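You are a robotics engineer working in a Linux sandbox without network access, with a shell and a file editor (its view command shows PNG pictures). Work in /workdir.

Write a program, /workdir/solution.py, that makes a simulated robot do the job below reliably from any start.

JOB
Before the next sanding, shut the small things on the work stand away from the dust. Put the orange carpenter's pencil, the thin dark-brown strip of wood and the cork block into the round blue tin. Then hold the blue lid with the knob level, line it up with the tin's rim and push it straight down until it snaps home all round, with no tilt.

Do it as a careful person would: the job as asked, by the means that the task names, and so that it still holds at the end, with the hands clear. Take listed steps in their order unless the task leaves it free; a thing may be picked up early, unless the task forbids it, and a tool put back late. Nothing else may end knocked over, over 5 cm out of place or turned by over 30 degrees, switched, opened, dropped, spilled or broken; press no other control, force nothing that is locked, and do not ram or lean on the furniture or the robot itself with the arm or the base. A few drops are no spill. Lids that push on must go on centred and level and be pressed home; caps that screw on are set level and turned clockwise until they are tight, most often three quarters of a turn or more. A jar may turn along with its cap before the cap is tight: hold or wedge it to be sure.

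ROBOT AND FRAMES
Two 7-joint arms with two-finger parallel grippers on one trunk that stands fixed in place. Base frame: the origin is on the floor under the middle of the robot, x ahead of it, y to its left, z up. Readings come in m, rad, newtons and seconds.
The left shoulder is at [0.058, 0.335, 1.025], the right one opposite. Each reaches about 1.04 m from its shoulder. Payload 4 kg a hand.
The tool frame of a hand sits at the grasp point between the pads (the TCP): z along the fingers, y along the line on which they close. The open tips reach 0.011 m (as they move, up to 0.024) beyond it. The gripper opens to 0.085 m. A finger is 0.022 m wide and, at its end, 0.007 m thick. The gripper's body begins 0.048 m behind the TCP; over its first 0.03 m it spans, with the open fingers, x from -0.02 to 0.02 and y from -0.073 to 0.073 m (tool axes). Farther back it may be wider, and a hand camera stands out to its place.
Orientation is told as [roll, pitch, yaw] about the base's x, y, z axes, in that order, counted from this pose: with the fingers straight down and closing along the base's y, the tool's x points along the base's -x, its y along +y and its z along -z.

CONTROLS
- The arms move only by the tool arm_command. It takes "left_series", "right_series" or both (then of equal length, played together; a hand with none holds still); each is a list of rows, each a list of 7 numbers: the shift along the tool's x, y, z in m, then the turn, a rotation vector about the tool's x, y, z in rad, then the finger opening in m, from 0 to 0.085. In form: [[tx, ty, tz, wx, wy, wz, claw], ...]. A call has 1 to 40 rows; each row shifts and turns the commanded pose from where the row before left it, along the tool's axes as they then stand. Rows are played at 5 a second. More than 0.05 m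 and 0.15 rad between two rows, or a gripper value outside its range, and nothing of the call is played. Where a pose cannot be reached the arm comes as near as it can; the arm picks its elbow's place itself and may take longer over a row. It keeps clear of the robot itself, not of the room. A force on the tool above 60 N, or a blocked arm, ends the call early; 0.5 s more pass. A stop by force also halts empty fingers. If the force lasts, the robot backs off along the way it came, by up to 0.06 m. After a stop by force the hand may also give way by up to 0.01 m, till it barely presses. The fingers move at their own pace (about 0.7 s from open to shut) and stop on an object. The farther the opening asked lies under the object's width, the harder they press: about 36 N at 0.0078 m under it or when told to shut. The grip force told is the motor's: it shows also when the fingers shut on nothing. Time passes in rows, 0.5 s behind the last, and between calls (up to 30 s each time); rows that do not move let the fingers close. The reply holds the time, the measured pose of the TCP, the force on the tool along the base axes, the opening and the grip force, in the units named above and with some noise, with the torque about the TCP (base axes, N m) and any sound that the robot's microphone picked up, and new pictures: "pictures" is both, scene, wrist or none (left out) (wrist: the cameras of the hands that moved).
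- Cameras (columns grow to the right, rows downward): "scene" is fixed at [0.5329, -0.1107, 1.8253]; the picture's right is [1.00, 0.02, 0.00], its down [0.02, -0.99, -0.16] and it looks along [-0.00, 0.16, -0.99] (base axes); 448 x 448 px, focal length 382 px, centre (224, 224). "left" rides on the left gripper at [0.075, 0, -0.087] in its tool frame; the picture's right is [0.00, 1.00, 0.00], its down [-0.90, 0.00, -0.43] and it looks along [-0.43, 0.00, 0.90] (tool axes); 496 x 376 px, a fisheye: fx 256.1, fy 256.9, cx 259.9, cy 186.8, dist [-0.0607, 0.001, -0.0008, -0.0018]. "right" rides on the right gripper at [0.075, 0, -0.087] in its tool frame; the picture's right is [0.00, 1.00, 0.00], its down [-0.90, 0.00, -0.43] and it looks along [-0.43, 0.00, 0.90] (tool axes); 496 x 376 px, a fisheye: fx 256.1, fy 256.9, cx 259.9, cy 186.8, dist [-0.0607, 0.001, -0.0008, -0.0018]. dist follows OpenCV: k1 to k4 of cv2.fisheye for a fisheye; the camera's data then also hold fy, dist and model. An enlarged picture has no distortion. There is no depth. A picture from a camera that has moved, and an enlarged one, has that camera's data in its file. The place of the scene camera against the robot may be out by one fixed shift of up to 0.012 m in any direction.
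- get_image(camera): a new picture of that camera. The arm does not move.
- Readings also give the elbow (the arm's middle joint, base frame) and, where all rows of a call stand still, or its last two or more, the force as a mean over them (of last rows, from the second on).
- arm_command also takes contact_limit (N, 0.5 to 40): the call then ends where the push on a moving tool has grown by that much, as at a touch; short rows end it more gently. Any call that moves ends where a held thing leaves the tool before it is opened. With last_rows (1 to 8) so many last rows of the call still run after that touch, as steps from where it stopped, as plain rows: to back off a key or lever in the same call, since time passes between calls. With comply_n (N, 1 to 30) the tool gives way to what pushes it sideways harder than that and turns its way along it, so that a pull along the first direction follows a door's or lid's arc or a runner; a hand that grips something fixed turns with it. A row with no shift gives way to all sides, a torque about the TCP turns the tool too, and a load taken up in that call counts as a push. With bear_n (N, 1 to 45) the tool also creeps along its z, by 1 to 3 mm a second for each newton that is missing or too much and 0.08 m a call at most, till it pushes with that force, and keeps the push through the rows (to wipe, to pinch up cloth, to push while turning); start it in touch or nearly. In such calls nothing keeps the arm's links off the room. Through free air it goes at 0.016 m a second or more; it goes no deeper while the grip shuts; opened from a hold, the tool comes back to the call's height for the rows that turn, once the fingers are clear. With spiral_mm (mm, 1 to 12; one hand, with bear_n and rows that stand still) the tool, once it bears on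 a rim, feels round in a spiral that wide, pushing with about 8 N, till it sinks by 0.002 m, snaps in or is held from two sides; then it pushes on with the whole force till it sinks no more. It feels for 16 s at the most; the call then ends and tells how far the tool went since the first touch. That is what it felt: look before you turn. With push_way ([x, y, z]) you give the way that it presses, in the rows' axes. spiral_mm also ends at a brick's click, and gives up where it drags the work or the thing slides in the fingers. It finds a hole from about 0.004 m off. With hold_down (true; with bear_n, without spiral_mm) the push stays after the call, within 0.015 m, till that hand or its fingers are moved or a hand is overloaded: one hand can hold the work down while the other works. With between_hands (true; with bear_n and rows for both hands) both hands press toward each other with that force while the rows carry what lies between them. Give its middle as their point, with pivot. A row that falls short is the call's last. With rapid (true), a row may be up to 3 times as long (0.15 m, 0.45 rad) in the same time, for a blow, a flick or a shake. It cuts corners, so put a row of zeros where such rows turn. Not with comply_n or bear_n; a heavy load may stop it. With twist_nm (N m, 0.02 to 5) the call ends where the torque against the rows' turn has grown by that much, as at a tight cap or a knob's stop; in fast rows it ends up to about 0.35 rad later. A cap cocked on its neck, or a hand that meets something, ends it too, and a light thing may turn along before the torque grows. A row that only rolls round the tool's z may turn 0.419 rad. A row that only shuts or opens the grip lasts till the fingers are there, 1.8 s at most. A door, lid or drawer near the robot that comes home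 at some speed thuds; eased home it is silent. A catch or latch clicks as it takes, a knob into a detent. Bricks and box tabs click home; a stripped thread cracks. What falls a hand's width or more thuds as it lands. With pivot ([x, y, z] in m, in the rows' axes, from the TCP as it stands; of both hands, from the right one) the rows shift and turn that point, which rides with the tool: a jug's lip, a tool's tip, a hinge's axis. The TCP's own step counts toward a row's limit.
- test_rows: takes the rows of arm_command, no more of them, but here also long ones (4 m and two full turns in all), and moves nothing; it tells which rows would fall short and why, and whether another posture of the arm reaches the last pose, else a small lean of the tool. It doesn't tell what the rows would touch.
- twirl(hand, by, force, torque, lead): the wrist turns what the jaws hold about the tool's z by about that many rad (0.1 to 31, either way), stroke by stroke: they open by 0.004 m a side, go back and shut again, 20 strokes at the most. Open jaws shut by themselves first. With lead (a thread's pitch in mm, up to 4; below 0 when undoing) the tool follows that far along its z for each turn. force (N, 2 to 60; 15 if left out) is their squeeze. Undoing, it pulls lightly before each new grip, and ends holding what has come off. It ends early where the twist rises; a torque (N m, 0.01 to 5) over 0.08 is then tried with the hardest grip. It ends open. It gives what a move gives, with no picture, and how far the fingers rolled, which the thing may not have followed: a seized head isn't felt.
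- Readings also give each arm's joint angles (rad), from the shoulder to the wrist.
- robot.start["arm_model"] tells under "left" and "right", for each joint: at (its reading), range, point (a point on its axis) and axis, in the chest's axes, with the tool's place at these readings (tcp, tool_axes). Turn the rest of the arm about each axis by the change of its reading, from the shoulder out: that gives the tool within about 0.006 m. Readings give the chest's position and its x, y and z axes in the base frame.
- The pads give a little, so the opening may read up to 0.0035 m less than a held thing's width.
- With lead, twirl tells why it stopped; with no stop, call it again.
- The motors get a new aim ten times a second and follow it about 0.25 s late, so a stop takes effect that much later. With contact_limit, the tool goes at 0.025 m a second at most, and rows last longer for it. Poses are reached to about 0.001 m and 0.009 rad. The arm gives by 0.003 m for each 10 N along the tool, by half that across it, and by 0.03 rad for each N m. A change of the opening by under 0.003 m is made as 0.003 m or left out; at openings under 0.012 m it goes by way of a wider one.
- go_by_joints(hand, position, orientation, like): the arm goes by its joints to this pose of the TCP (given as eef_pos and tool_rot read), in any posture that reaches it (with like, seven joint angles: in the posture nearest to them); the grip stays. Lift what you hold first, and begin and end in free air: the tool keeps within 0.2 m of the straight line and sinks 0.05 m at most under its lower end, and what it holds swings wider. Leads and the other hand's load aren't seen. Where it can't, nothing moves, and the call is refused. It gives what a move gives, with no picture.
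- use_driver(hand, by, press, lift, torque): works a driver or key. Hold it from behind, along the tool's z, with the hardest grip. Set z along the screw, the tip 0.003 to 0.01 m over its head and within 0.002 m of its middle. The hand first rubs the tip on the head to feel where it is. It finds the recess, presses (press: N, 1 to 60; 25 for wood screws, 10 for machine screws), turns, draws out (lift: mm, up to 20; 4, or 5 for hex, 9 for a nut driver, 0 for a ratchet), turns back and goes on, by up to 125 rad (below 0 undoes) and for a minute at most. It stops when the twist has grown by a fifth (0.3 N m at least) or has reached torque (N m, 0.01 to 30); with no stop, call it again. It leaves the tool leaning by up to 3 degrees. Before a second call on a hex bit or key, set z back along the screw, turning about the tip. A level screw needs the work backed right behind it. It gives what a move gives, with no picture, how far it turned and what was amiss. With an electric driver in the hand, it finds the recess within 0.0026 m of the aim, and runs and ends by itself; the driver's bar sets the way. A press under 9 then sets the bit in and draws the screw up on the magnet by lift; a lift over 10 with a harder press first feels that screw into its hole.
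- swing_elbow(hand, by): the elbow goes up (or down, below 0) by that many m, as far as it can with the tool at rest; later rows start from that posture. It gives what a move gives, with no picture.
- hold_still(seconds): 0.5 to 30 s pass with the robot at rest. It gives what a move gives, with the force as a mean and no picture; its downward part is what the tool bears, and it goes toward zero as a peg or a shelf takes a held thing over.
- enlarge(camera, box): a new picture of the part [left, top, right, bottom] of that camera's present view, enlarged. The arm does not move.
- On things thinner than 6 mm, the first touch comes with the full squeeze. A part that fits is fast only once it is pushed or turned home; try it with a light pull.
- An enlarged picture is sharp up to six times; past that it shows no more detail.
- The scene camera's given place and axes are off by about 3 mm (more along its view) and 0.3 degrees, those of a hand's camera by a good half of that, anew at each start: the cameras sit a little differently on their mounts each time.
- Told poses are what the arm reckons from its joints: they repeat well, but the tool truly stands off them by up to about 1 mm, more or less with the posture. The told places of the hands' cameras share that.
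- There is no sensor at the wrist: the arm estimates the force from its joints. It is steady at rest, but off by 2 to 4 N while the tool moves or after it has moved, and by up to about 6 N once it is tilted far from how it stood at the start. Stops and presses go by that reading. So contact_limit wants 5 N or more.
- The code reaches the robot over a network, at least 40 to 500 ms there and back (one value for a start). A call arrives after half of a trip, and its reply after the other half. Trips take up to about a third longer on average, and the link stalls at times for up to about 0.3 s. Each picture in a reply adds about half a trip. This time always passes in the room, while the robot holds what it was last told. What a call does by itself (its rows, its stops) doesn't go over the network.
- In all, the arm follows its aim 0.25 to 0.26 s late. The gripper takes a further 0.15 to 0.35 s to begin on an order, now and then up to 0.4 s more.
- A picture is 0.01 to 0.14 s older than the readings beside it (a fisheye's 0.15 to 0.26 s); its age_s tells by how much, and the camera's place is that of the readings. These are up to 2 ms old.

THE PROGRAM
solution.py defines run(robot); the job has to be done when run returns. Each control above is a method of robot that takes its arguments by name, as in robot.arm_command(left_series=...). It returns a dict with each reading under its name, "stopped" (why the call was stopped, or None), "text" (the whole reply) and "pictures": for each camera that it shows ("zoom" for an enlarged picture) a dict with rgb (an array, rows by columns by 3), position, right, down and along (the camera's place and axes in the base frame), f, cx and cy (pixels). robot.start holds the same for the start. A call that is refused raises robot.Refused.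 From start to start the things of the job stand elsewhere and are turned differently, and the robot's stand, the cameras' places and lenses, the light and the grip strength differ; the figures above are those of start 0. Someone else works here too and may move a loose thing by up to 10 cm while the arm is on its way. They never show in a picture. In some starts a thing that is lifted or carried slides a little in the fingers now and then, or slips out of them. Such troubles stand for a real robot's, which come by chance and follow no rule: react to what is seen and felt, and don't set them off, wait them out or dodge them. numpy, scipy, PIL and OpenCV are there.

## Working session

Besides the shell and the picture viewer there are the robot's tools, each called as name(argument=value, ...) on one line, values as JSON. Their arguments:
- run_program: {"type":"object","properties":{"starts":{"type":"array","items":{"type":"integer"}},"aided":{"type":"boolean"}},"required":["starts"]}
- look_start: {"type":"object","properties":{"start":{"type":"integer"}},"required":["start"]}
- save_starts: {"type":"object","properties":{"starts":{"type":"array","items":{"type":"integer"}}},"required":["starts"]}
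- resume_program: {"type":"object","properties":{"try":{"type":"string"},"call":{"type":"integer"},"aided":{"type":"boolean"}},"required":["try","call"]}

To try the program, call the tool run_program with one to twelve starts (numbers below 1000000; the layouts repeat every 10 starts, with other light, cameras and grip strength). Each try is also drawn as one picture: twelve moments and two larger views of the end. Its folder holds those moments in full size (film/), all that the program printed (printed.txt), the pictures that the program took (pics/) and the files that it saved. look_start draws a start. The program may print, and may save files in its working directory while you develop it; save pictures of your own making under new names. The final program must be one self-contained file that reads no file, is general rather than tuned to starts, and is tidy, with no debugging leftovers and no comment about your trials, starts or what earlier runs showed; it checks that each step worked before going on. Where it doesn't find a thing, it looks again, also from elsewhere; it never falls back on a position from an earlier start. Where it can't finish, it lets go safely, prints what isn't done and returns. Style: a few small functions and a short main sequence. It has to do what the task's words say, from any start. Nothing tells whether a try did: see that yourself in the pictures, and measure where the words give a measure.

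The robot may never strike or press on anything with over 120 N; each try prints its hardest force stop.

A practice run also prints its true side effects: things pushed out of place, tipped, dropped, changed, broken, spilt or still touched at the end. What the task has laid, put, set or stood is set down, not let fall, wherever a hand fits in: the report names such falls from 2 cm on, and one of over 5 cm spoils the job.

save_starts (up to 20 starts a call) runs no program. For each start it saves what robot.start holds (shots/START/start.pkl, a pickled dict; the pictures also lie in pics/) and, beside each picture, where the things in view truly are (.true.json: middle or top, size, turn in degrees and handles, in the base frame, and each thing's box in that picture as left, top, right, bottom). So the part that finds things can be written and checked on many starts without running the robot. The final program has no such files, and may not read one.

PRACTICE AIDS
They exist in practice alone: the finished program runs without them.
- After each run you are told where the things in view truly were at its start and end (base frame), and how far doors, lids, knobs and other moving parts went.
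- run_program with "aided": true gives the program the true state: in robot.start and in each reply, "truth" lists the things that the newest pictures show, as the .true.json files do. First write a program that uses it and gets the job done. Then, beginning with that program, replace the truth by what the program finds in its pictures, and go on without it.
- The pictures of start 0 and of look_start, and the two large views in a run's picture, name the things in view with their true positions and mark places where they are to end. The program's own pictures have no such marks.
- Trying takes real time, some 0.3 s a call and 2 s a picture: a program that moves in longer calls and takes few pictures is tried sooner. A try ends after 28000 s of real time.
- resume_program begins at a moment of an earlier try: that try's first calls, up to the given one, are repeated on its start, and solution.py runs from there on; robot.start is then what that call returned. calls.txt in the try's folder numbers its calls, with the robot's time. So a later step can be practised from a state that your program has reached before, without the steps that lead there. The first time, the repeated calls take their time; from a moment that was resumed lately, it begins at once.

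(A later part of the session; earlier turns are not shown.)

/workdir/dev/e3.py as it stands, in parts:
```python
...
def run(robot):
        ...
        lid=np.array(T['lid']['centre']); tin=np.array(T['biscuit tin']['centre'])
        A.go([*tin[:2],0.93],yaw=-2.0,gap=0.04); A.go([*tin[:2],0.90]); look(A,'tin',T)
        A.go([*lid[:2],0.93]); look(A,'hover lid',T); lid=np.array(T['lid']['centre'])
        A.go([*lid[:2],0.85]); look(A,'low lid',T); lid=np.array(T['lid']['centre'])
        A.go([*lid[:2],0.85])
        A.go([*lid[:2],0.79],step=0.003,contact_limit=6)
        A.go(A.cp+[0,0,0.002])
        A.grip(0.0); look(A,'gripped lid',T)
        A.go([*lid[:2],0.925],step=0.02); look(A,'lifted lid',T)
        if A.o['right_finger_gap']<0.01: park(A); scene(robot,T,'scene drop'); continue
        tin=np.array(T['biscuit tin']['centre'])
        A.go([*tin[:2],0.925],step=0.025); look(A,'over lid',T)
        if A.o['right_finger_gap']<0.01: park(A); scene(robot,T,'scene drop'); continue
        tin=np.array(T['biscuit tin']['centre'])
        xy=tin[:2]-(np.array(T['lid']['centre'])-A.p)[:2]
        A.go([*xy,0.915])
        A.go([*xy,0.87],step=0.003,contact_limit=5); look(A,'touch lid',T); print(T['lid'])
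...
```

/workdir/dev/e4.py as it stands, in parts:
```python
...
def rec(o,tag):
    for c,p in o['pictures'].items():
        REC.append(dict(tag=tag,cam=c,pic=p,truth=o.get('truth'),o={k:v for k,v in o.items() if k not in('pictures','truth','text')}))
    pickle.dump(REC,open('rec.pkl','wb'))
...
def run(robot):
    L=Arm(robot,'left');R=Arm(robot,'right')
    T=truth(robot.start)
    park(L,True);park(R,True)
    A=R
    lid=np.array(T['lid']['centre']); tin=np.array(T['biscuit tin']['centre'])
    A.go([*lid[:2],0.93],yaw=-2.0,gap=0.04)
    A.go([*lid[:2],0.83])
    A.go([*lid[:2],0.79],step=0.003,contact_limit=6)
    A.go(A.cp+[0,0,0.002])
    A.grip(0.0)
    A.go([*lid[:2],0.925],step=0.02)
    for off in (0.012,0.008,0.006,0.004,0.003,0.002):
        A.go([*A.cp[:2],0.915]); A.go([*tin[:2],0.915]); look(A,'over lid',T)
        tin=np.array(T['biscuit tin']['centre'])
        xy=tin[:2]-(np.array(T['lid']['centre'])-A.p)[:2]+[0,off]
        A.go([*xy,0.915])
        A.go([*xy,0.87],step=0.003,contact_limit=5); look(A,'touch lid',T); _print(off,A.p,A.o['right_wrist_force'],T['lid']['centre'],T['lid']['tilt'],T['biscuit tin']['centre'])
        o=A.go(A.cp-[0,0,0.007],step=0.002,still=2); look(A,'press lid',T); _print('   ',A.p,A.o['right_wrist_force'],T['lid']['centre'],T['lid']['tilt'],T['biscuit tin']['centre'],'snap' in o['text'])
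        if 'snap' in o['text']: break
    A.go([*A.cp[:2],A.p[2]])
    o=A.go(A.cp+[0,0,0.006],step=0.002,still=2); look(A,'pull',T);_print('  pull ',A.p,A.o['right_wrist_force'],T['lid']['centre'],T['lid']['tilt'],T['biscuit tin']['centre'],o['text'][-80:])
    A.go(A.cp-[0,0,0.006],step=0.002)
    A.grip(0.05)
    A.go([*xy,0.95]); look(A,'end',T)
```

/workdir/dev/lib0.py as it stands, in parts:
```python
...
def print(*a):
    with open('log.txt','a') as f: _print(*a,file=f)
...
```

run_program(starts=[3], aided=true)

```text
start 3: the program ran to its end; ended at 68 s after 63 calls; force stops 0; side effects: none; picture: runs/007_start3/film.png
truly, at the start (base frame, m): carpenter's pencil middle [0.662, -0.17, 0.759], turned -172.0 degrees; biscuit tin top [0.44, 0.05, 0.778], turned 180.0 degrees; sapele offcut middle [0.672, -0.327, 0.759], turned 83.0 degrees; cork block middle [0.7, 0.25, 0.771], turned 180.0 degrees; biscuit tin middle [0.44, 0.05, 0.816], turned 180.0 degrees; orbital sander switch middle [0.48, -0.42, 0.92], turned to 0.1 degrees (shut 0.0, open 50.0); lid middle [0.45, -0.2, 0.791], turned 180.0 degrees; orbital sander middle [0.464, -0.417, 0.841], turned -100.0 degrees; long MDF board middle [0.45, -0.19, 0.765], turned -79.0 degrees
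truly, at the end (base frame, m): carpenter's pencil middle [0.662, -0.17, 0.759], turned -172.0 degrees; biscuit tin top [0.437, 0.053, 0.778], turned 180.0 degrees; sapele offcut middle [0.672, -0.327, 0.759], turned 83.0 degrees; cork block middle [0.7, 0.25, 0.771], turned 180.0 degrees; biscuit tin middle [0.437, 0.053, 0.816], turned 180.0 degrees; lid middle [0.437, 0.053, 0.863], turned 180.0 degrees; long MDF board middle [0.45, -0.19, 0.765], turned -79.0 degrees; worn sanding disc middle [0.68, 0.015, 0.757], turned -130.0 degrees; 120 grit sanding disc middle [0.545, 0.275, 0.757], turned -160.0 degrees
truly, parts that move: orbital sander switch turns from 0 (shut) to 50 (open) degrees: 0.1 at the start, 0 to 0.1 on the way, 0 at the end; cordless work light switch turns from 0 (shut) to 50 (open) degrees: -0 at the start, -0 to -0 on the way, -0 at the end
0.012 [0.4381 0.0631 0.9012] [0.2, 0.1, 0.8] [0.439, 0.063, 0.876] 0 [0.44, 0.05, 0.816]
    [0.4382 0.064  0.9007] [-2.1, -1.2, 10.5] [0.439, 0.064, 0.875] 2 [0.44, 0.05, 0.816] False
0.008 [0.4383 0.0582 0.9008] [0.2, 0.5, -1.4] [0.439, 0.058, 0.875] 2 [0.44, 0.05, 0.816]
    [0.4384 0.0593 0.8993] [0.3, 0.7, 8.5] [0.439, 0.058, 0.874] 3 [0.44, 0.05, 0.816] False
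0.006 [0.4377 0.0556 0.899 ] [-0.2, 0.1, -0.5] [0.439, 0.055, 0.874] 2 [0.439, 0.05, 0.816]
    [0.4374 0.0568 0.8977] [-1.8, -1.1, 7.8] [0.438, 0.056, 0.872] 4 [0.44, 0.05, 0.816] False
0.004 [0.4382 0.0545 0.8983] [-0.8, 0.0, -0.9] [0.439, 0.054, 0.873] 3 [0.439, 0.05, 0.816]
    [0.4386 0.0548 0.896 ] [2.6, -0.8, 6.1] [0.439, 0.054, 0.87] 4 [0.439, 0.05, 0.816] False
0.003 [0.437  0.0538 0.8965] [0.4, 0.9, -0.1] [0.438, 0.053, 0.871] 4 [0.438, 0.05, 0.816]
    [0.4364 0.0541 0.8944] [-0.5, 0.4, 8.3] [0.437, 0.053, 0.869] 5 [0.438, 0.05, 0.816] False
0.002 [0.4367 0.052  0.8906] [0.9, 0.1, -0.6] [0.437, 0.052, 0.865] 1 [0.437, 0.051, 0.816]
    [0.4367 0.0519 0.8874] [0.8, -3.3, 6.2] [0.438, 0.052, 0.862] 0 [0.438, 0.052, 0.816] True
  pull  [0.436  0.0533 0.8935] [0.7, 1.0, -1.4] [0.437, 0.053, 0.868] 1 [0.437, 0.053, 0.816] 0248]
chest axes: [[1.0, 0.0, 0.0], [0.0, 1.0, 0.0], [0.0, 0.0, 1.0]]
heard: pop
```

```bash
cd /workdir; cat > dev/data.py <<'E'
import pickle,json,glob,numpy as np
NAMES={"carpenter's pencil":'pencil','sapele offcut':'strip','cork block':'cork','biscuit tin':'tin','lid':'lid'}
def tr(things): return {NAMES.get(t['name'],t['name']):t for t in things if 'centre' in t}
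def starts(cams=('scene',)):
    for d in sorted(glob.glob('/workdir/shots/*'),key=lambda s:int(s.split('/')[-1])):
        s=pickle.load(open(d+'/start.pkl','rb')); T={}
        for c in ('scene','left','right'): T.update(tr(json.load(open(f'{d}/pics/000_{c}.true.json'))['things']))
        for c in cams: yield dict(id=d.split('/')[-1],tag='start',cam=c,pic=s['pictures'][c],T=T,o=s)
def recs(pat='*'):
    for f in sorted(glob.glob(f'/workdir/runs/{pat}/rec.pkl')):
        T={}
        for i,r in enumerate(pickle.load(open(f,'rb'))):
            if r.get('truth'): T={**T,**tr(r['truth'])}
            yield dict(r,id=f.split('/')[-2]+f':{i}',T=T)
E
cat > dev/stat.py <<'E'
import sys; sys.path.insert(0,'dev')
import numpy as np,cv2
from data import *
def project(pic,pts):
    d=np.asarray(pts,float)-pic['position']; x,y,z=d@pic['right'],d@pic['down'],d@pic['along']
    if pic.get('model')=='fisheye':
        r=np.hypot(x,y)+1e-12; t=np.arctan2(r,z); s=t*(1+sum(k*t**(2*i+2) for i,k in enumerate(pic['dist'])))/r
    else: s=1/z
    return np.stack([pic['f']*s*x+pic['cx']-.5,pic.get('fy',pic['f'])*s*y+pic['cy']-.5],-1)
def samp(pic,pts):
    uv=project(pic,pts).astype(np.float32); return cv2.remap(pic['rgb'].astype(np.float32),uv[...,0],uv[...,1],cv2.INTER_LINEAR)
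def feat(c):
    l=np.log(c+8); return np.stack([l[...,0]-l[...,1],l[...,1]-l[...,2],l.mean(-1)],-1)
def grid(c,z,hx,hy,yaw=0,n=30):
    a,b=np.meshgrid(np.linspace(-hx,hx,n),np.linspace(-hy,hy,n)); co,si=np.cos(yaw),np.sin(yaw)
    return np.stack([c[0]+a*co-b*si,c[1]+a*si+b*co,z+0*a],-1)
np.set_printoptions(precision=2,suppress=True)
S={}
for r in list(starts())+list(recs('006*')):
    T=r['T'];pic=r['pic'];kind='scene' if r['cam']=='scene' else 'wrist'
    if kind=='scene' and r['tag'] not in('start','scene'): continue
    names=['pencil','strip','cork','lid','120 grit sanding disc','worn sanding disc'] if kind=='scene' else [NAMES[r['tag'].split(' ',1)[1]]] if ' ' in r['tag'] else []
    for n in names:
        if n not in T: continue
        t=T[n]; c=t['centre']
        bg=np.median(feat(samp(pic,grid(c,0.756,.13,.13))).reshape(-1,3),0) if kind=='wrist' else np.median(feat(samp(pic,grid([T['pencil']['centre'][0],0],0.756,.1,.3))).reshape(-1,3),0)
        f=feat(samp(pic,grid(c,t['foot_top_z'][1],t['size'][0]*.35,.02 if kind=='scene' else t['size'][1]*.25,np.radians(t['yaw']),41))).reshape(-1,3)
        if kind=='scene' and n in('pencil','strip'): f=f[np.argsort(-f[:,0])[:300]]
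        key=(kind,n,r['tag'].split()[0] if kind=='wrist' else '')
        S.setdefault(key,[]).append(np.r_[np.median(f,0),bg])
for k,v in sorted(S.items()):
    v=np.array(v); d=v[:,:3]-v[:,3:]
    print(k,len(v),'abs',v[:,:3].min(0),v[:,:3].max(0),'rel',d.min(0),d.max(0),*(('bg',v[:,3:].min(0),v[:,3:].max(0)) if k[1]=='pencil' else ()))
E
python3 dev/stat.py; mv dev/stat.py dev/cstat.py
```

```text
('scene', '120 grit sanding disc', '') 30 abs [0.   0.   2.08] [0.61 0.54 5.16] rel [-0.06 -0.13 -3.05] [ 0.39  0.3  -0.  ]
('scene', 'cork', '') 46 abs [0.11 0.27 4.76] [0.34 0.43 5.2 ] rel [ 0.09  0.18 -0.05] [0.11 0.19 0.04]
('scene', 'lid', '') 41 abs [-0.29 -0.48  4.55] [-0.   -0.18  5.09] rel [-0.36 -0.61 -0.4 ] [-0.19 -0.37  0.15]
('scene', 'pencil', '') 46 abs [0.36 0.14 4.54] [0.68 0.39 5.15] rel [ 0.32  0.03 -0.24] [ 0.48  0.17 -0.04] bg [0.   0.09 4.76] [0.24 0.25 5.21]
('scene', 'strip', '') 46 abs [0.3  0.11 4.26] [0.57 0.29 4.76] rel [ 0.29  0.01 -0.55] [ 0.33  0.03 -0.44]
('scene', 'worn sanding disc', '') 11 abs [0.06 0.29 4.96] [0.24 0.42 5.28] rel [0.05 0.18 0.05] [0.06 0.2  0.09]
('wrist', 'cork', 'hover') 6 abs [0.17 0.29 5.08] [0.2  0.35 5.17] rel [ 0.1   0.17 -0.06] [ 0.1   0.19 -0.03]
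('wrist', 'cork', 'lifted') 6 abs [0.18 0.3  4.76] [0.22 0.36 4.87] rel [ 0.11  0.17 -0.29] [ 0.11  0.18 -0.16]
('wrist', 'cork', 'low') 6 abs [0.18 0.31 4.92] [0.21 0.37 4.99] rel [ 0.11  0.19 -0.15] [ 0.12  0.19 -0.07]
('wrist', 'cork', 'over') 6 abs [0.19 0.3  4.69] [0.23 0.36 4.8 ] rel [0.12 0.19 0.01] [0.13 0.26 0.07]
('wrist', 'cork', 'placed') 6 abs [0.17 0.3  4.9 ] [0.21 0.36 5.03] rel [0.16 0.34 0.11] [0.17 0.35 0.19]
('wrist', 'lid', 'gripped') 7 abs [-0.28 -0.46  4.3 ] [-0.2  -0.41  4.64] rel [-0.15 -0.23 -0.2 ] [-0.1  -0.14 -0.18]
('wrist', 'lid', 'hover') 7 abs [-0.31 -0.48  4.63] [-0.24 -0.43  4.88] rel [-0.17 -0.22 -0.08] [-0.12 -0.16 -0.06]
('wrist', 'lid', 'lifted') 7 abs [-0.29 -0.46  4.3 ] [-0.21 -0.42  4.75] rel [-0.13 -0.16 -0.14] [ 0.03  0.02 -0.08]
('wrist', 'lid', 'low') 7 abs [-0.32 -0.5   4.48] [-0.25 -0.45  4.77] rel [-0.14 -0.18 -0.15] [-0.09 -0.12 -0.12]
('wrist', 'lid', 'over') 6 abs [-0.27 -0.44  4.39] [-0.06 -0.19  4.67] rel [ 0.03  0.03 -0.24] [ 0.14  0.21 -0.06]
('wrist', 'lid', 'snapped') 6 abs [-0.27 -0.44  4.45] [-0.19 -0.39  4.73] rel [ 0.02  0.02 -0.12] [ 0.03  0.04 -0.08]
('wrist', 'lid', 'touch') 6 abs [-0.27 -0.44  4.42] [-0.19 -0.4   4.67] rel [ 0.02  0.02 -0.12] [ 0.04  0.03 -0.07]
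('wrist', 'pencil', 'hover') 6 abs [0.43 0.21 4.76] [0.51 0.25 5.16] rel [ 0.37  0.08 -0.12] [ 0.39  0.09 -0.08] bg [0.06 0.12 4.87] [0.12 0.18 5.23]
('wrist', 'pencil', 'lifted') 6 abs [0.43 0.18 4.64] [0.51 0.25 4.95] rel [ 0.35  0.03 -0.23] [ 0.4   0.08 -0.14] bg [0.06 0.12 4.85] [0.13 0.18 5.13]
('wrist', 'pencil', 'low') 6 abs [0.45 0.2  4.66] [0.55 0.28 5.01] rel [ 0.4   0.08 -0.14] [ 0.43  0.11 -0.04] bg [0.06 0.12 4.76] [0.13 0.18 5.05]
('wrist', 'pencil', 'over') 6 abs [0.54 0.29 4.36] [0.61 0.36 4.67] rel [ 0.58  0.31 -0.43] [ 0.6   0.35 -0.34] bg [-0.04 -0.03  4.75] [0.01 0.01 5.01]
('wrist', 'pencil', 'placed') 6 abs [0.39 0.11 4.55] [0.47 0.19 4.82] rel [ 0.4   0.13 -0.39] [ 0.47  0.19 -0.35] bg [-0.01 -0.02  4.9 ] [0.01 0.01 5.21]
('wrist', 'strip', 'hover') 6 abs [0.38 0.15 4.41] [0.46 0.22 4.69] rel [ 0.32  0.02 -0.45] [ 0.34  0.04 -0.41]
('wrist', 'strip', 'lifted') 6 abs [0.36 0.14 4.14] [0.45 0.23 4.49] rel [ 0.29  0.01 -0.73] [ 0.33  0.04 -0.6 ]
('wrist', 'strip', 'low') 6 abs [0.39 0.16 4.23] [0.47 0.24 4.56] rel [ 0.33  0.03 -0.53] [ 0.35  0.06 -0.44]
('wrist', 'strip', 'over') 6 abs [0.33 0.11 4.14] [0.38 0.17 4.53] rel [ 0.35  0.12 -0.7 ] [ 0.38  0.16 -0.51]
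('wrist', 'strip', 'placed') 6 abs [0.27 0.07 4.39] [0.35 0.14 4.62] rel [ 0.29  0.1  -0.48] [ 0.34  0.14 -0.4 ]
```

```bash
cd /workdir; cat > dev/v1.py <<'E'
import sys; sys.path.insert(0,'dev')
import numpy as np,cv2
from data import *
src=open('dev/cstat.py').read(); exec(src[src.index('def project'):src.index('np.set_print')])
rows=[]
for r in recs('006*'):
    if r['tag'] in("hover carpenter's pencil","low carpenter's pencil","over carpenter's pencil") and r['id'][9] in '1347':
        t=r['T']['pencil']; a,b=np.meshgrid(np.arange(-.11,.11,.0005),np.arange(-.02,.02,.0005)); y=np.radians(t['yaw']); c=t['centre']
        rows.append(samp(r['pic'],np.stack([c[0]+a*np.cos(y)-b*np.sin(y),c[1]+a*np.sin(y)+b*np.cos(y),c[2]+0.002+0*a],-1)))
M=np.vstack([np.hstack(rows[i:i+3]) for i in range(0,len(rows),3)]).astype(np.uint8)
ims=[r['pic']['rgb'] for r in recs('006_start3') if r['tag'] in ("over carpenter's pencil","over cork block","placed cork block")]
B=np.hstack(ims); B=cv2.resize(B,(M.shape[1],int(B.shape[0]*M.shape[1]/B.shape[1])))
ims=[r['pic']['rgb'] for r in recs('006_start2') if r['tag'] in ("lifted lid","over lid","end")][-3:]
C=np.hstack(ims); C=cv2.resize(C,(M.shape[1],int(C.shape[0]*M.shape[1]/C.shape[1])))
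cv2.imwrite('pics/a.png',np.vstack([M,B,C])[...,::-1])
E
python3 dev/v1.py
```

```text
(no output)
```

View /workdir/pics/a.png

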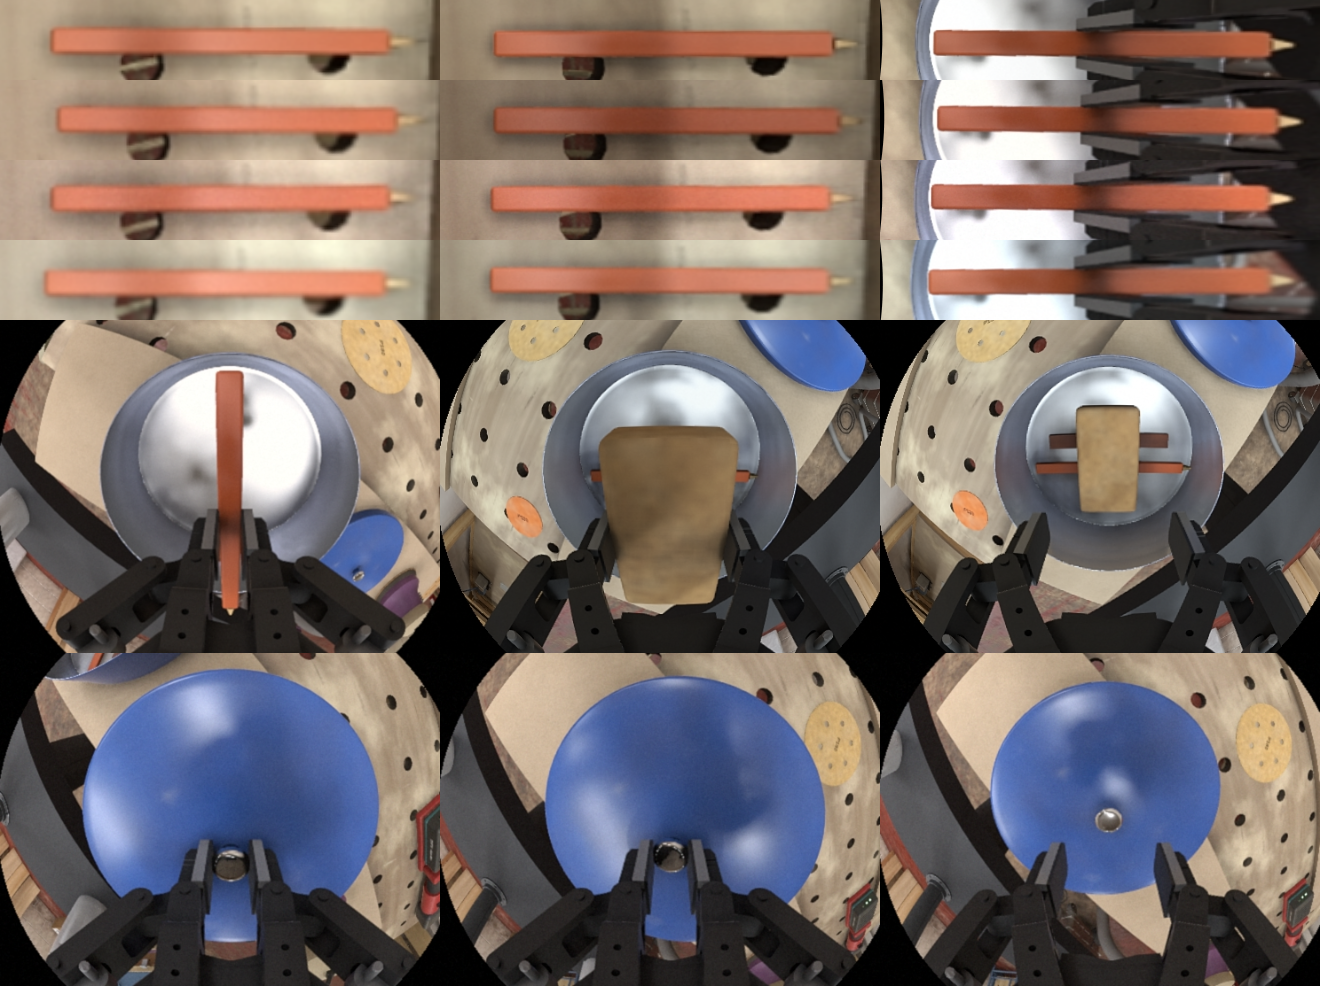

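```bash
cd /workdir; cat > dev/head.py <<'E'
"""Put the pencil, the wood strip and the cork block into the blue tin and snap its lid on."""
from collections import namedtuple

import cv2
import numpy as np
from scipy.optimize import least_squares
from scipy.spatial.transform import Rotation

# A small thing: its name, the ways it can lie (length, width, height), and its tint with the
# spread allowed. A tint is (redness, yellowness, brightness) in log units against bare wood.
Thing = namedtuple("Thing", "name sizes tint spread")
PENCIL = Thing("pencil", [(0.170, 0.013, 0.007)], (0.40, 0.10, -0.15), (0.16, 0.13, 0.50))
STRIP = Thing("wood strip", [(0.130, 0.016, 0.006)], (0.30, 0.03, -0.52), (0.13, 0.10, 0.42))
CORK = Thing("cork block", [(0.110, 0.060, 0.030), (0.110, 0.030, 0.060)],
             (0.11, 0.18, -0.10), (0.06, 0.11, 0.70))

TIN_RADIUS, TIN_HEIGHT, TIN_DEPTH = 0.098, 0.085, 0.081
LID_RADIUS = 0.101
LID_SKIRT = 0.015       # from the lid's foot up to the edge that is seen from above

UP = np.array([0.0, 0.0, 1.0])
REACH = ((0.20, 0.95), (-0.65, 0.65))   # x and y range in which things are looked for

Bar = namedtuple("Bar", "top yaw size score")    # top: the middle of its upper face
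Disc = namedtuple("Disc", "centre normal score")

E
cat > dev/vision.py <<'E'

# ---------------------------------------------------------------- seeing

def pixels(picture, points):
    """Where points of the base frame lie in a picture."""
    rays = points - picture["position"]
    x, y, z = (rays @ picture[axis] for axis in ("right", "down", "along"))
    if "dist" in picture:
        radius = np.hypot(x, y) + 1e-12
        angle = np.minimum(np.arctan2(radius, z), 1.4)
        scale = angle * np.polyval([*picture["dist"][::-1], 1.0], angle ** 2) / radius
    else:
        scale = 1.0 / np.maximum(z, 1e-3)
    return np.stack([picture["f"] * scale * x + picture["cx"],
                     picture.get("fy", picture["f"]) * scale * y + picture["cy"]], -1) - 0.5


def sample(image, at):
    at = at.astype(np.float32)
    return cv2.remap(image.astype(np.float32), at[..., 0], at[..., 1], cv2.INTER_LINEAR)


def tints(picture):
    """The tint of each pixel, counted from that of the wood, which fills most of the view."""
    log = np.log(cv2.GaussianBlur(picture["rgb"].astype(np.float32), (0, 0), 0.6) + 8.0)
    tint = np.stack([log[..., 0] - log[..., 1], log[..., 1] - log[..., 2], log.mean(-1)], -1)
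    every = tint[::3, ::3].reshape(-1, 3)
    warm = every[np.all(np.abs(every - (0.12, 0.18, 5.05)) < (0.17, 0.12, 0.50), axis=1)]
    wood = np.median(warm if len(warm) else every, axis=0)
    for _ in range(4):
        near = every[np.all(np.abs(every - wood) < (0.05, 0.06, 0.35), axis=1)]
        wood = np.median(near, axis=0) if len(near) else wood
    return tint - wood


def likeness(picture, thing):
    return np.exp(-np.sum(((tints(picture) - thing.tint) / thing.spread) ** 2, axis=-1) ** 2)


def blueness(picture):
    """0 on wood, about a third on bare metal, 1 on blue paint."""
    tint = tints(picture)
    return np.clip(-(tint[..., 0] + tint[..., 1]) / 0.7, 0.0, 1.0)


def best_match(picture, image, area, height, step, templates):
    """Slide templates over the image as seen from above; gives (score, place, index)."""
    margin = step * (len(templates[0]) // 2)
    xs, ys = (np.arange(low - margin, high + margin, step) for low, high in area)
    plane = np.stack(np.meshgrid(xs, ys, [height], indexing="ij"), -1)[:, :, 0]
    view = sample(image, pixels(picture, plane))
    found = []
    for index, template in enumerate(templates):
        _, score, _, (col, row) = cv2.minMaxLoc(cv2.matchTemplate(view, template, cv2.TM_CCORR))
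        half = len(template) // 2
        found.append((score, plane[row + half, col + half], index))
    return max(found, key=lambda match: match[0])


def template(distance, extent, step, border):
    """Weights that give the mean inside a shape less the mean in a border round it."""
    axis = step * np.arange(-int(extent / step), int(extent / step) + 1)
    outside = distance(*np.meshgrid(axis, axis, indexing="ij"))
    inner, outer = outside < 0, (outside > step) & (outside < border)
    return (inner / inner.sum() - outer / outer.sum()).astype(np.float32)


def bar_template(size, yaw, step):
    def distance(x, y):
        along, across = x * np.cos(yaw) + y * np.sin(yaw), y * np.cos(yaw) - x * np.sin(yaw)
        return np.maximum(np.abs(along) - size[0] / 2, np.abs(across) - size[1] / 2)
    return template(distance, np.hypot(*size[:2]) / 2 + 0.015, step, 0.012)


def disc_template(radius, step):
    return template(lambda x, y: np.hypot(x, y) - radius, radius + 0.02, step, 0.016)


def fit_outline(picture, image, outline, values, widths, least):
    """Move an outline onto the edges where the image falls by at least `least` going outward.

    outline(values) gives points and outward normals. The edges are sought within each of
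    `widths` in turn. Gives the fitted values and which points of the outline lie on an edge.
    """
    for width in widths:
        points, normals = outline(values)
        rows = np.arange(len(points))
        base = pixels(picture, points)
        way = pixels(picture, points + 0.001 * normals) - base
        per_mm = np.linalg.norm(way, axis=1)
        run = np.roll(base, -1, axis=0) - np.roll(base, 1, axis=0)
        across = np.stack([run[:, 1], -run[:, 0]], -1)
        across *= np.sign(np.sum(across * way, axis=1))[:, None]
        across /= np.linalg.norm(across, axis=1)[:, None] + 1e-12
        span = int(1000 * width * np.median(per_mm)) + 4
        steps = np.arange(-span, span + 0.1, 0.5)
        profile = sample(image, base[:, None] + steps[:, None] * across[:, None])
        fall = cv2.GaussianBlur(profile[:, :-6] - profile[:, 6:], (5, 1), 1.0)
        peak = np.argmax(fall[:, 1:-1], axis=1) + 1
        before, at, after = (fall[rows, peak + shift] for shift in (-1, 0, 1))
        between = np.clip((before - after) / np.minimum(2 * (before - 2 * at + after), -1e-6), -1, 1)
        edges = base + (steps[peak + 3] + 0.5 * between)[:, None] * across
        seen = at > least

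        def misses(trial):
            return np.sum((pixels(picture, outline(trial)[0]) - edges) * across, axis=1)

        start = np.array(values, float)
        values = least_squares(lambda trial: np.r_[misses(trial)[seen], 20 * (trial - start)], start,
                               loss="cauchy", f_scale=max(0.4, 100 * width), x_scale="jac").x
    return values, seen & (np.abs(misses(values)) < 1.2)
E
cat > dev/t1.py <<'E'
import sys; sys.path.insert(0,'dev')
from data import *
exec(open('dev/head.py').read()+open('dev/vision.py').read())
np.set_printoptions(precision=3,suppress=True)
S={}
for r in list(starts())+[r for r in recs('006*') if r['tag']=='scene']:
    T=r['T'];pic=r['pic']
    out=[]
    for n,th in (('pencil',PENCIL),('strip',STRIP),('cork',CORK)):
        im=likeness(pic,th); yaws=np.radians(np.arange(0,180,4))
        tp=[bar_template(th.sizes[0],y,0.003) for y in yaws]
        sc,p,i=best_match(pic,im,REACH,0.76,0.003,tp)
        e=np.linalg.norm((p-T[n]['centre'])[:2]); dy=(np.degrees(yaws[i])-T[n]['yaw']+90)%180-90
        uv=pixels(pic,p); t=T[n]; a=np.radians(t['yaw']); h=np.array([np.cos(a),np.sin(a),0])*t['size'][0]/2
        im2=im.copy(); q=pixels(pic,np.array([p-h,p+h])).astype(int); cv2.line(im2,tuple(q[0]),tuple(q[1]),0,int(t['size'][1]*pic['f'])+8)
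        sc2,p2,_=best_match(pic,im2,REACH,0.76,0.003,tp)
        S.setdefault(n,[]).append((sc,e,abs(dy),sc2,*p2[:2]))
    b=blueness(pic)
    best=max((best_match(pic,np.clip((b-0.5)*4,0,1),REACH,z,0.004,[disc_template(0.101,0.004)]) for z in np.arange(0.55,1.0,0.015)),key=lambda m:m[0])
    S.setdefault('lid',[]).append((best[0],np.linalg.norm((best[1]-T['lid']['centre'])[:2]),best[1][2]))
for k,v in S.items():
    v=np.array(v); print(k,'min',v.min(0),'med',np.median(v,0),'max',v.max(0)); print('   worst',np.argsort(v[:,0])[:4],np.sort(v[:,0])[:4], np.argsort(-v[:,1])[:3])
E
time python3 dev/t1.py
```

```text
Traceback (most recent call last):
  File "/workdir/dev/t1.py", line 20, in <module>
    S.setdefault('lid',[]).append((best[0],np.linalg.norm((best[1]-T['lid']['centre'])[:2]),best[1][2]))
                                                                   ~^^^^^^^
KeyError: 'lid'

real	0m31.768s
user	0m30.958s
sys	0m1.016s
```

```bash
cd /workdir; sed -i "s/^    S.setdefault('lid'/    if 'lid' in T: S.setdefault('lid'/" dev/t1.py; time python3 dev/t1.py
```

```text
pencil min [ 0.62   0.     0.     0.065  0.497 -0.413] med [ 0.793  0.005  0.     0.116  0.683 -0.264] max [0.89  0.014 0.    0.202 0.74  0.25 ]
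   worst [45  7 23 17] [0.62  0.627 0.628 0.635] [ 9  4 43]
strip min [ 0.764  0.001  0.     0.162  0.266 -0.617] med [0.857 0.006 1.    0.319 0.62  0.409] max [0.923 0.015 2.    0.427 0.77  0.649]
   worst [23 11 28 18] [0.764 0.775 0.775 0.799] [ 9 32 43]
cork min [ 0.873  0.001  0.     0.193  0.548 -0.65 ] med [0.931 0.009 0.    0.254 0.683 0.036] max [0.969 0.024 1.    0.296 0.743 0.091]
   worst [23 18  3 27] [0.873 0.887 0.888 0.892] [34 18 22]
lid min [0.625 0.002 0.745] med [0.98  0.007 0.775] max [0.988 0.017 0.79 ]
   worst [ 5 18  9 20] [0.625 0.815 0.902 0.919] [32  7  9]
real	0m36.235s
user	0m35.724s
sys	0m0.943s
```

```bash
cd /workdir; python3 - <<'E'
s=open('dev/vision.py').read()
s=s.replace('''        way = pixels(picture, points + 0.001 * normals) - base
        per_mm = np.linalg.norm(way, axis=1)
        run = np.roll(base, -1, axis=0) - np.roll(base, 1, axis=0)
''','''        way = pixels(picture, points + 0.001 * normals) - base
        run = pixels(picture, points + 0.001 * np.cross(UP, normals)) - base
''').replace("np.median(per_mm)","np.median(np.linalg.norm(way, axis=1))")
s+='''

def find_bar(picture, thing, area, height, step):
    """The best match for a thing in an area, taking its top to lie at about this height."""
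    poses = [(size, yaw) for size in thing.sizes for yaw in np.radians(np.arange(0, 180, 4))]
    score, top, index = best_match(picture, likeness(picture, thing), area, height, step,
                                   [bar_template(size, yaw, step) for size, yaw in poses])
    return Bar(top, poses[index][1], poses[index][0], score)


def fit_bar(picture, thing, bar):
    """Refine a bar on its edges; its known length gives its height."""
    spread = np.linspace(-0.7, 0.7, 20)
    sides = np.repeat([[1, 0], [-1, 0], [0, 1], [0, -1]], len(spread), axis=0)
    places = sides + np.tile(spread, 4)[:, None] * np.abs(sides[:, ::-1])

    def outline(values):
        axes = Rotation.from_rotvec(values[3] * UP).as_matrix()[:, :2].T
        return values[:3] + (places * (bar.size[0] / 2, values[4] / 2)) @ axes, sides @ axes

    values, on_edge = fit_outline(picture, likeness(picture, thing), outline,
                                  [*bar.top, bar.yaw, bar.size[1]], (0.015, 0.006, 0.002), 0.15)
    support = on_edge.reshape(4, -1).mean(axis=1)
    return Bar(values[:3], values[3], bar.size, support.mean())


def fit_disc(picture, image, disc, radius, widths, least, tilting):
    """Refine a circle on its edge; its known radius gives its height."""
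    angles = np.linspace(0, 2 * np.pi, 180, endpoint=False)
    ring = np.stack([np.cos(angles), np.sin(angles), 0 * angles], -1)

    def lean(values):
        return Rotation.from_rotvec([*values[3:], 0.0] if tilting else np.zeros(3))

    def outline(values):
        normals = lean(values).apply(ring)
        return values[:3] + radius * normals, normals

    start = [*disc.centre, *(swing(UP, disc.normal).as_rotvec()[:2] if tilting else ())]
    values, on_edge = fit_outline(picture, image, outline, start, widths, least)
    return Disc(values[:3], lean(values).apply(UP), on_edge.mean())


def swing(start, end):
    """The shortest turn that takes one direction to another."""
    return Rotation.align_vectors([end], [start])[0]
'''
open('dev/vision.py','w').write(s)
E
cat > dev/t2.py <<'E'
import sys; sys.path.insert(0,'dev')
from data import *
exec(open('dev/head.py').read()+open('dev/vision.py').read())
np.set_printoptions(precision=2,suppress=True,linewidth=170)
S={}
rng=np.random.default_rng(0)
for r in recs('006*'):
    if r['cam']=='scene': continue
    T=r['T'];pic=r['pic'];tag=r['tag']
    ex=np.array([pic['down'][0],pic['down'][1],0]);ex/=np.linalg.norm(ex); ey=np.cross(UP,ex); A=np.array([ex,ey,UP])
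    n=NAMES.get(tag.split(' ',1)[-1])
    if n in('pencil','strip','cork'):
        th={'pencil':PENCIL,'strip':STRIP,'cork':CORK}[n]; t=T[n]; c=np.array(t['centre'])+[0,0,t['size'][2]/2]
        b=find_bar(pic,th,[(c[0]-.05,c[0]+.05),(c[1]-.05,c[1]+.05)],c[2]+rng.uniform(-.01,.01),0.002)
        f=fit_bar(pic,th,b)
        S.setdefault(tag,[]).append([b.score,f.score,*(A@(f.top-c)*1000),(np.degrees(f.yaw)-t['yaw']+90)%180-90])
    if tag=='tin' or tag.startswith(('over','placed')) and n!='lid':
        c=np.array(T['tin']['centre']);c[2]=0.859
        d=fit_disc(pic,blueness(pic),Disc(c+rng.uniform(-.015,.015,3),UP,0),TIN_RADIUS,(0.03,0.012,0.004,0.002),0.06,False)
        S.setdefault('TIN '+tag,[]).append([d.score,*(A@(d.centre-c)*1000)])
        if tag=='tin': tin_e=A@(d.centre-c)*1000
    if n=='lid' and T['lid']['tilt']==0:
        c=np.array(T['lid']['centre']);c[2]+=LID_SKIRT-0.017
        d=fit_disc(pic,blueness(pic),Disc(c+rng.uniform(-.015,.015,3),UP,0),LID_RADIUS,(0.03,0.012,0.004,0.002),0.2,True)
        S.setdefault(tag,[]).append([d.score,*(A@(d.centre-c)*1000),*np.degrees(A@d.normal)[:2]])
        S.setdefault('DIFF '+tag,[]).append(A@(d.centre-c)*1000-tin_e)
for k,v in sorted(S.items()):
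    v=np.array(v); print(f'{k:30}',len(v),'mean',v.mean(0),'sd',v.std(0),'min',v.min(0)[:2])
E
time python3 dev/t2.py
```

```text
DIFF gripped lid               7 mean [-0.11  0.08 -2.16] sd [0.24 0.59 0.27] min [-0.61 -0.8 ]
DIFF hover lid                 7 mean [ 0.48  0.11 -3.42] sd [0.64 0.41 0.57] min [-1.03 -0.4 ]
DIFF lifted lid                7 mean [ 0.42  0.03 -1.34] sd [0.32 0.22 1.02] min [-0.1  -0.35]
DIFF low lid                   7 mean [-0.07  0.2  -2.4 ] sd [0.52 0.35 0.57] min [-0.71 -0.49]
DIFF over lid                  5 mean [ 0.63  0.52 -2.03] sd [0.18 0.28 0.52] min [0.4  0.11]
DIFF snapped lid               5 mean [ 0.23  0.59 -1.63] sd [0.3  0.46 0.47] min [-0.18  0.09]
DIFF touch lid                 5 mean [ 0.38  0.48 -1.46] sd [0.38 0.56 0.63] min [-0.33 -0.4 ]
TIN over carpenter's pencil    6 mean [0.62 0.74 0.77 0.72] sd [0.03 1.97 1.32 1.82] min [ 0.56 -2.02]
TIN over cork block            6 mean [ 0.61  0.56 -0.15 -1.21] sd [0.02 1.69 1.78 2.33] min [ 0.57 -1.64]
TIN over sapele offcut         6 mean [0.6  0.7  0.68 0.91] sd [0.03 1.81 1.22 1.9 ] min [ 0.54 -1.26]
TIN placed carpenter's pencil  6 mean [0.65 0.76 0.49 0.48] sd [0.03 1.7  1.31 1.78] min [ 0.58 -1.33]
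TIN placed cork block          6 mean [ 0.84  0.76  0.01 -0.18] sd [0.04 1.83 2.01 2.47] min [ 0.78 -1.79]
TIN placed sapele offcut       6 mean [0.69 1.18 0.71 0.32] sd [0.04 2.18 1.   1.89] min [ 0.61 -1.03]
TIN tin                        7 mean [0.69 0.82 0.26 1.63] sd [0.02 1.78 1.06 2.05] min [ 0.66 -0.99]
gripped lid                    7 mean [ 0.74  0.72  0.34 -0.53 -0.35  0.04] sd [0.01 1.69 0.85 2.06 0.17 0.04] min [ 0.73 -0.98]
hover carpenter's pencil       6 mean [ 0.87  1.    0.81  0.56 -1.93  0.24] sd [0.03 0.   2.26 1.15 1.88 0.15] min [0.82 1.  ]
hover cork block               6 mean [ 0.91  1.    1.45 -0.02 -8.31 -0.14] sd [0.03 0.   2.05 1.41 3.96 0.23] min [0.87 0.99]
hover lid                      7 mean [ 0.92  1.3   0.37 -1.79 -0.25  0.45] sd [0.01 1.78 0.95 2.02 0.2  0.07] min [ 0.91 -0.19]
hover sapele offcut            6 mean [ 0.88  1.    1.84  0.59 -3.33 -0.09] sd [0.05 0.01 1.42 1.27 1.83 0.28] min [0.79 0.99]
lifted carpenter's pencil      6 mean [ 0.6   0.82  2.39 -0.04 -1.85  0.41] sd [0.05 0.04 2.01 0.82 1.66 0.13] min [0.51 0.72]
lifted cork block              6 mean [ 0.72  0.82  1.27 -0.1  -4.21  0.18] sd [0.04 0.02 1.68 1.56 2.54 0.1 ] min [0.65 0.79]
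lifted lid                     7 mean [ 0.7   1.25  0.29  0.29 -0.14  0.46] sd [0.08 1.77 0.91 1.6  0.45 0.18] min [ 0.62 -0.83]
lifted sapele offcut           6 mean [ 0.57  0.83  0.07  0.09 -0.24  0.12] sd [0.09 0.03 1.27 0.69 1.91 0.25] min [0.4  0.79]
low carpenter's pencil         6 mean [ 0.76  0.86  2.44  0.44 -1.81  0.19] sd [0.05 0.05 1.72 1.08 1.5  0.12] min [0.66 0.8 ]
low cork block                 6 mean [ 0.87  0.99  1.35  0.09 -6.31 -0.1 ] sd [0.07 0.01 2.09 1.42 2.56 0.2 ] min [0.74 0.97]
low lid                        7 mean [ 0.86  0.75  0.46 -0.77 -0.17 -0.02] sd [0.01 1.91 0.86 2.09 0.16 0.09] min [ 0.85 -1.54]
low sapele offcut              6 mean [ 0.77  1.    0.38  0.15 -1.02 -0.14] sd [0.06 0.   1.41 0.79 2.15 0.22] min [0.68 0.99]
over carpenter's pencil        6 mean [ 0.31  0.8   1.45  0.25 -0.58  0.56] sd [0.04 0.05 1.8  1.13 2.12 0.26] min [0.23 0.7 ]
over cork block                6 mean [ 0.61  0.68  0.28  1.36 -3.91 -0.06] sd [0.05 0.08 2.87 3.5  2.77 0.53] min [0.51 0.56]
over lid                       5 mean [ 0.7   2.1   0.88 -1.64 -0.49  0.68] sd [0.03 1.68 1.08 0.62 0.32 0.08] min [ 0.65 -0.42]
over sapele offcut             6 mean [ 0.47  0.64  0.69 -1.52 -1.33  0.61] sd [0.05 0.07 1.76 1.54 1.92 0.85] min [0.4  0.54]
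placed carpenter's pencil      6 mean [ 0.26  0.62  0.67 -0.05 -2.17  0.26] sd [0.02 0.13 4.83 1.45 5.87 0.59] min [0.24 0.48]
placed cork block              6 mean [ 0.85  1.    2.2  -0.33 -8.65  0.01] sd [0.05 0.   1.88 2.05 2.29 0.37] min [0.81 0.99]
placed sapele offcut           6 mean [  0.3    0.69   2.31 -21.93  -5.4   -0.78] sd [ 0.06  0.09 15.35 16.93 26.08  0.89] min [0.26 0.55]
snapped lid                    5 mean [ 0.68  1.7   0.95 -1.24 -0.45  0.73] sd [0.02 1.74 1.21 0.51 0.23 0.25] min [ 0.66 -1.02]
touch lid                      5 mean [ 0.68  1.85  0.84 -1.07 -0.41  0.81] sd [0.02 1.76 1.24 0.54 0.35 0.24] min [ 0.66 -0.62]
real	0m13.804s
user	0m13.437s
sys	0m0.531s
```

```bash
cd /workdir; cat > dev/v2.py <<'E'
import sys; sys.path.insert(0,'dev')
from data import *
exec(open('dev/head.py').read()+open('dev/vision.py').read())
np.set_printoptions(precision=2,suppress=True,linewidth=170)
rows=[];top=[]
for r in recs('006_start[13]'):
    T=r['T'];pic=r['pic'];tag=r['tag']
    if tag in('tin','over lid'):
        if tag=='tin': c=np.array(T['tin']['centre']);c[2]=.859;R=TIN_RADIUS
        else: c=np.array(T['lid']['centre']);c[2]-=.002;R=LID_RADIUS
        b=blueness(pic)
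        d=fit_disc(pic,b,Disc(c,UP,0),R,(0.012,0.004,0.002),0.06,False)
        a,rr=np.meshgrid(np.linspace(0,2*np.pi,1200),R+np.linspace(-.008,.008,65))
        uv=pixels(pic,d.centre+np.stack([rr*np.cos(a),rr*np.sin(a),0*a],-1))
        v=sample(pic['rgb'],uv); v[32,::12]=(0,255,0); rows.append(v)
        v=np.repeat(sample(b,uv)[...,None],3,-1)*255*(2 if tag=='tin' else 1); v[32,::12]=(0,255,0); rows.append(v)
    if tag in("placed sapele offcut","over carpenter's pencil") and '3:' in r['id']:
        top+= [pic['rgb'][:,98:398], (np.stack([likeness(pic,PENCIL),likeness(pic,STRIP),likeness(pic,CORK)],-1)*255)[:,98:398]]
        t=tints(pic); print(tag,(np.log(pic['rgb'][100,20]+8.).mean()-t[100,20,2]))
        for n in('pencil','strip'):
            c=np.array(T[n]['centre']);y=np.radians(T[n]['yaw']); L=T[n]['size'][0]
            print(n,sample(t,pixels(pic,c+[0,0,.003]+np.linspace(-.45,.45,7)[:,None,None]*L*np.array([np.cos(y),np.sin(y),0])))[:,0].T)
cv2.imwrite('pics/a.png',np.clip(np.vstack(rows+[np.hstack(top)]),0,255).astype(np.uint8)[...,::-1])
E
python3 dev/v2.py
```

```text
over carpenter's pencil 5.151016257094665
pencil [[ 0.39  0.47  0.53  0.42  0.46  0.49  0.5 ]
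 [ 0.06  0.12  0.2   0.1   0.13  0.18  0.23]
 [-0.29 -0.53 -0.69 -1.12 -0.49 -0.46 -0.35]]
strip [[0. 0. 0. 0. 0. 0. 0.]
 [0. 0. 0. 0. 0. 0. 0.]
 [0. 0. 0. 0. 0. 0. 0.]]
placed sapele offcut 4.979967438018947
pencil [[ 0.25  0.26  0.3   0.39  0.45  0.47 -0.04]
 [-0.07 -0.07 -0.03  0.03  0.11  0.15 -0.1 ]
 [-0.41 -0.31 -0.24 -0.4  -0.4  -0.44 -1.28]]
strip [[ 0.25  0.26  0.26  0.22  0.2   0.21  0.12]
 [-0.02 -0.04 -0.04 -0.06 -0.07 -0.08 -0.12]
 [-0.65 -0.59 -0.6  -0.53 -0.57 -0.68 -0.78]]
```

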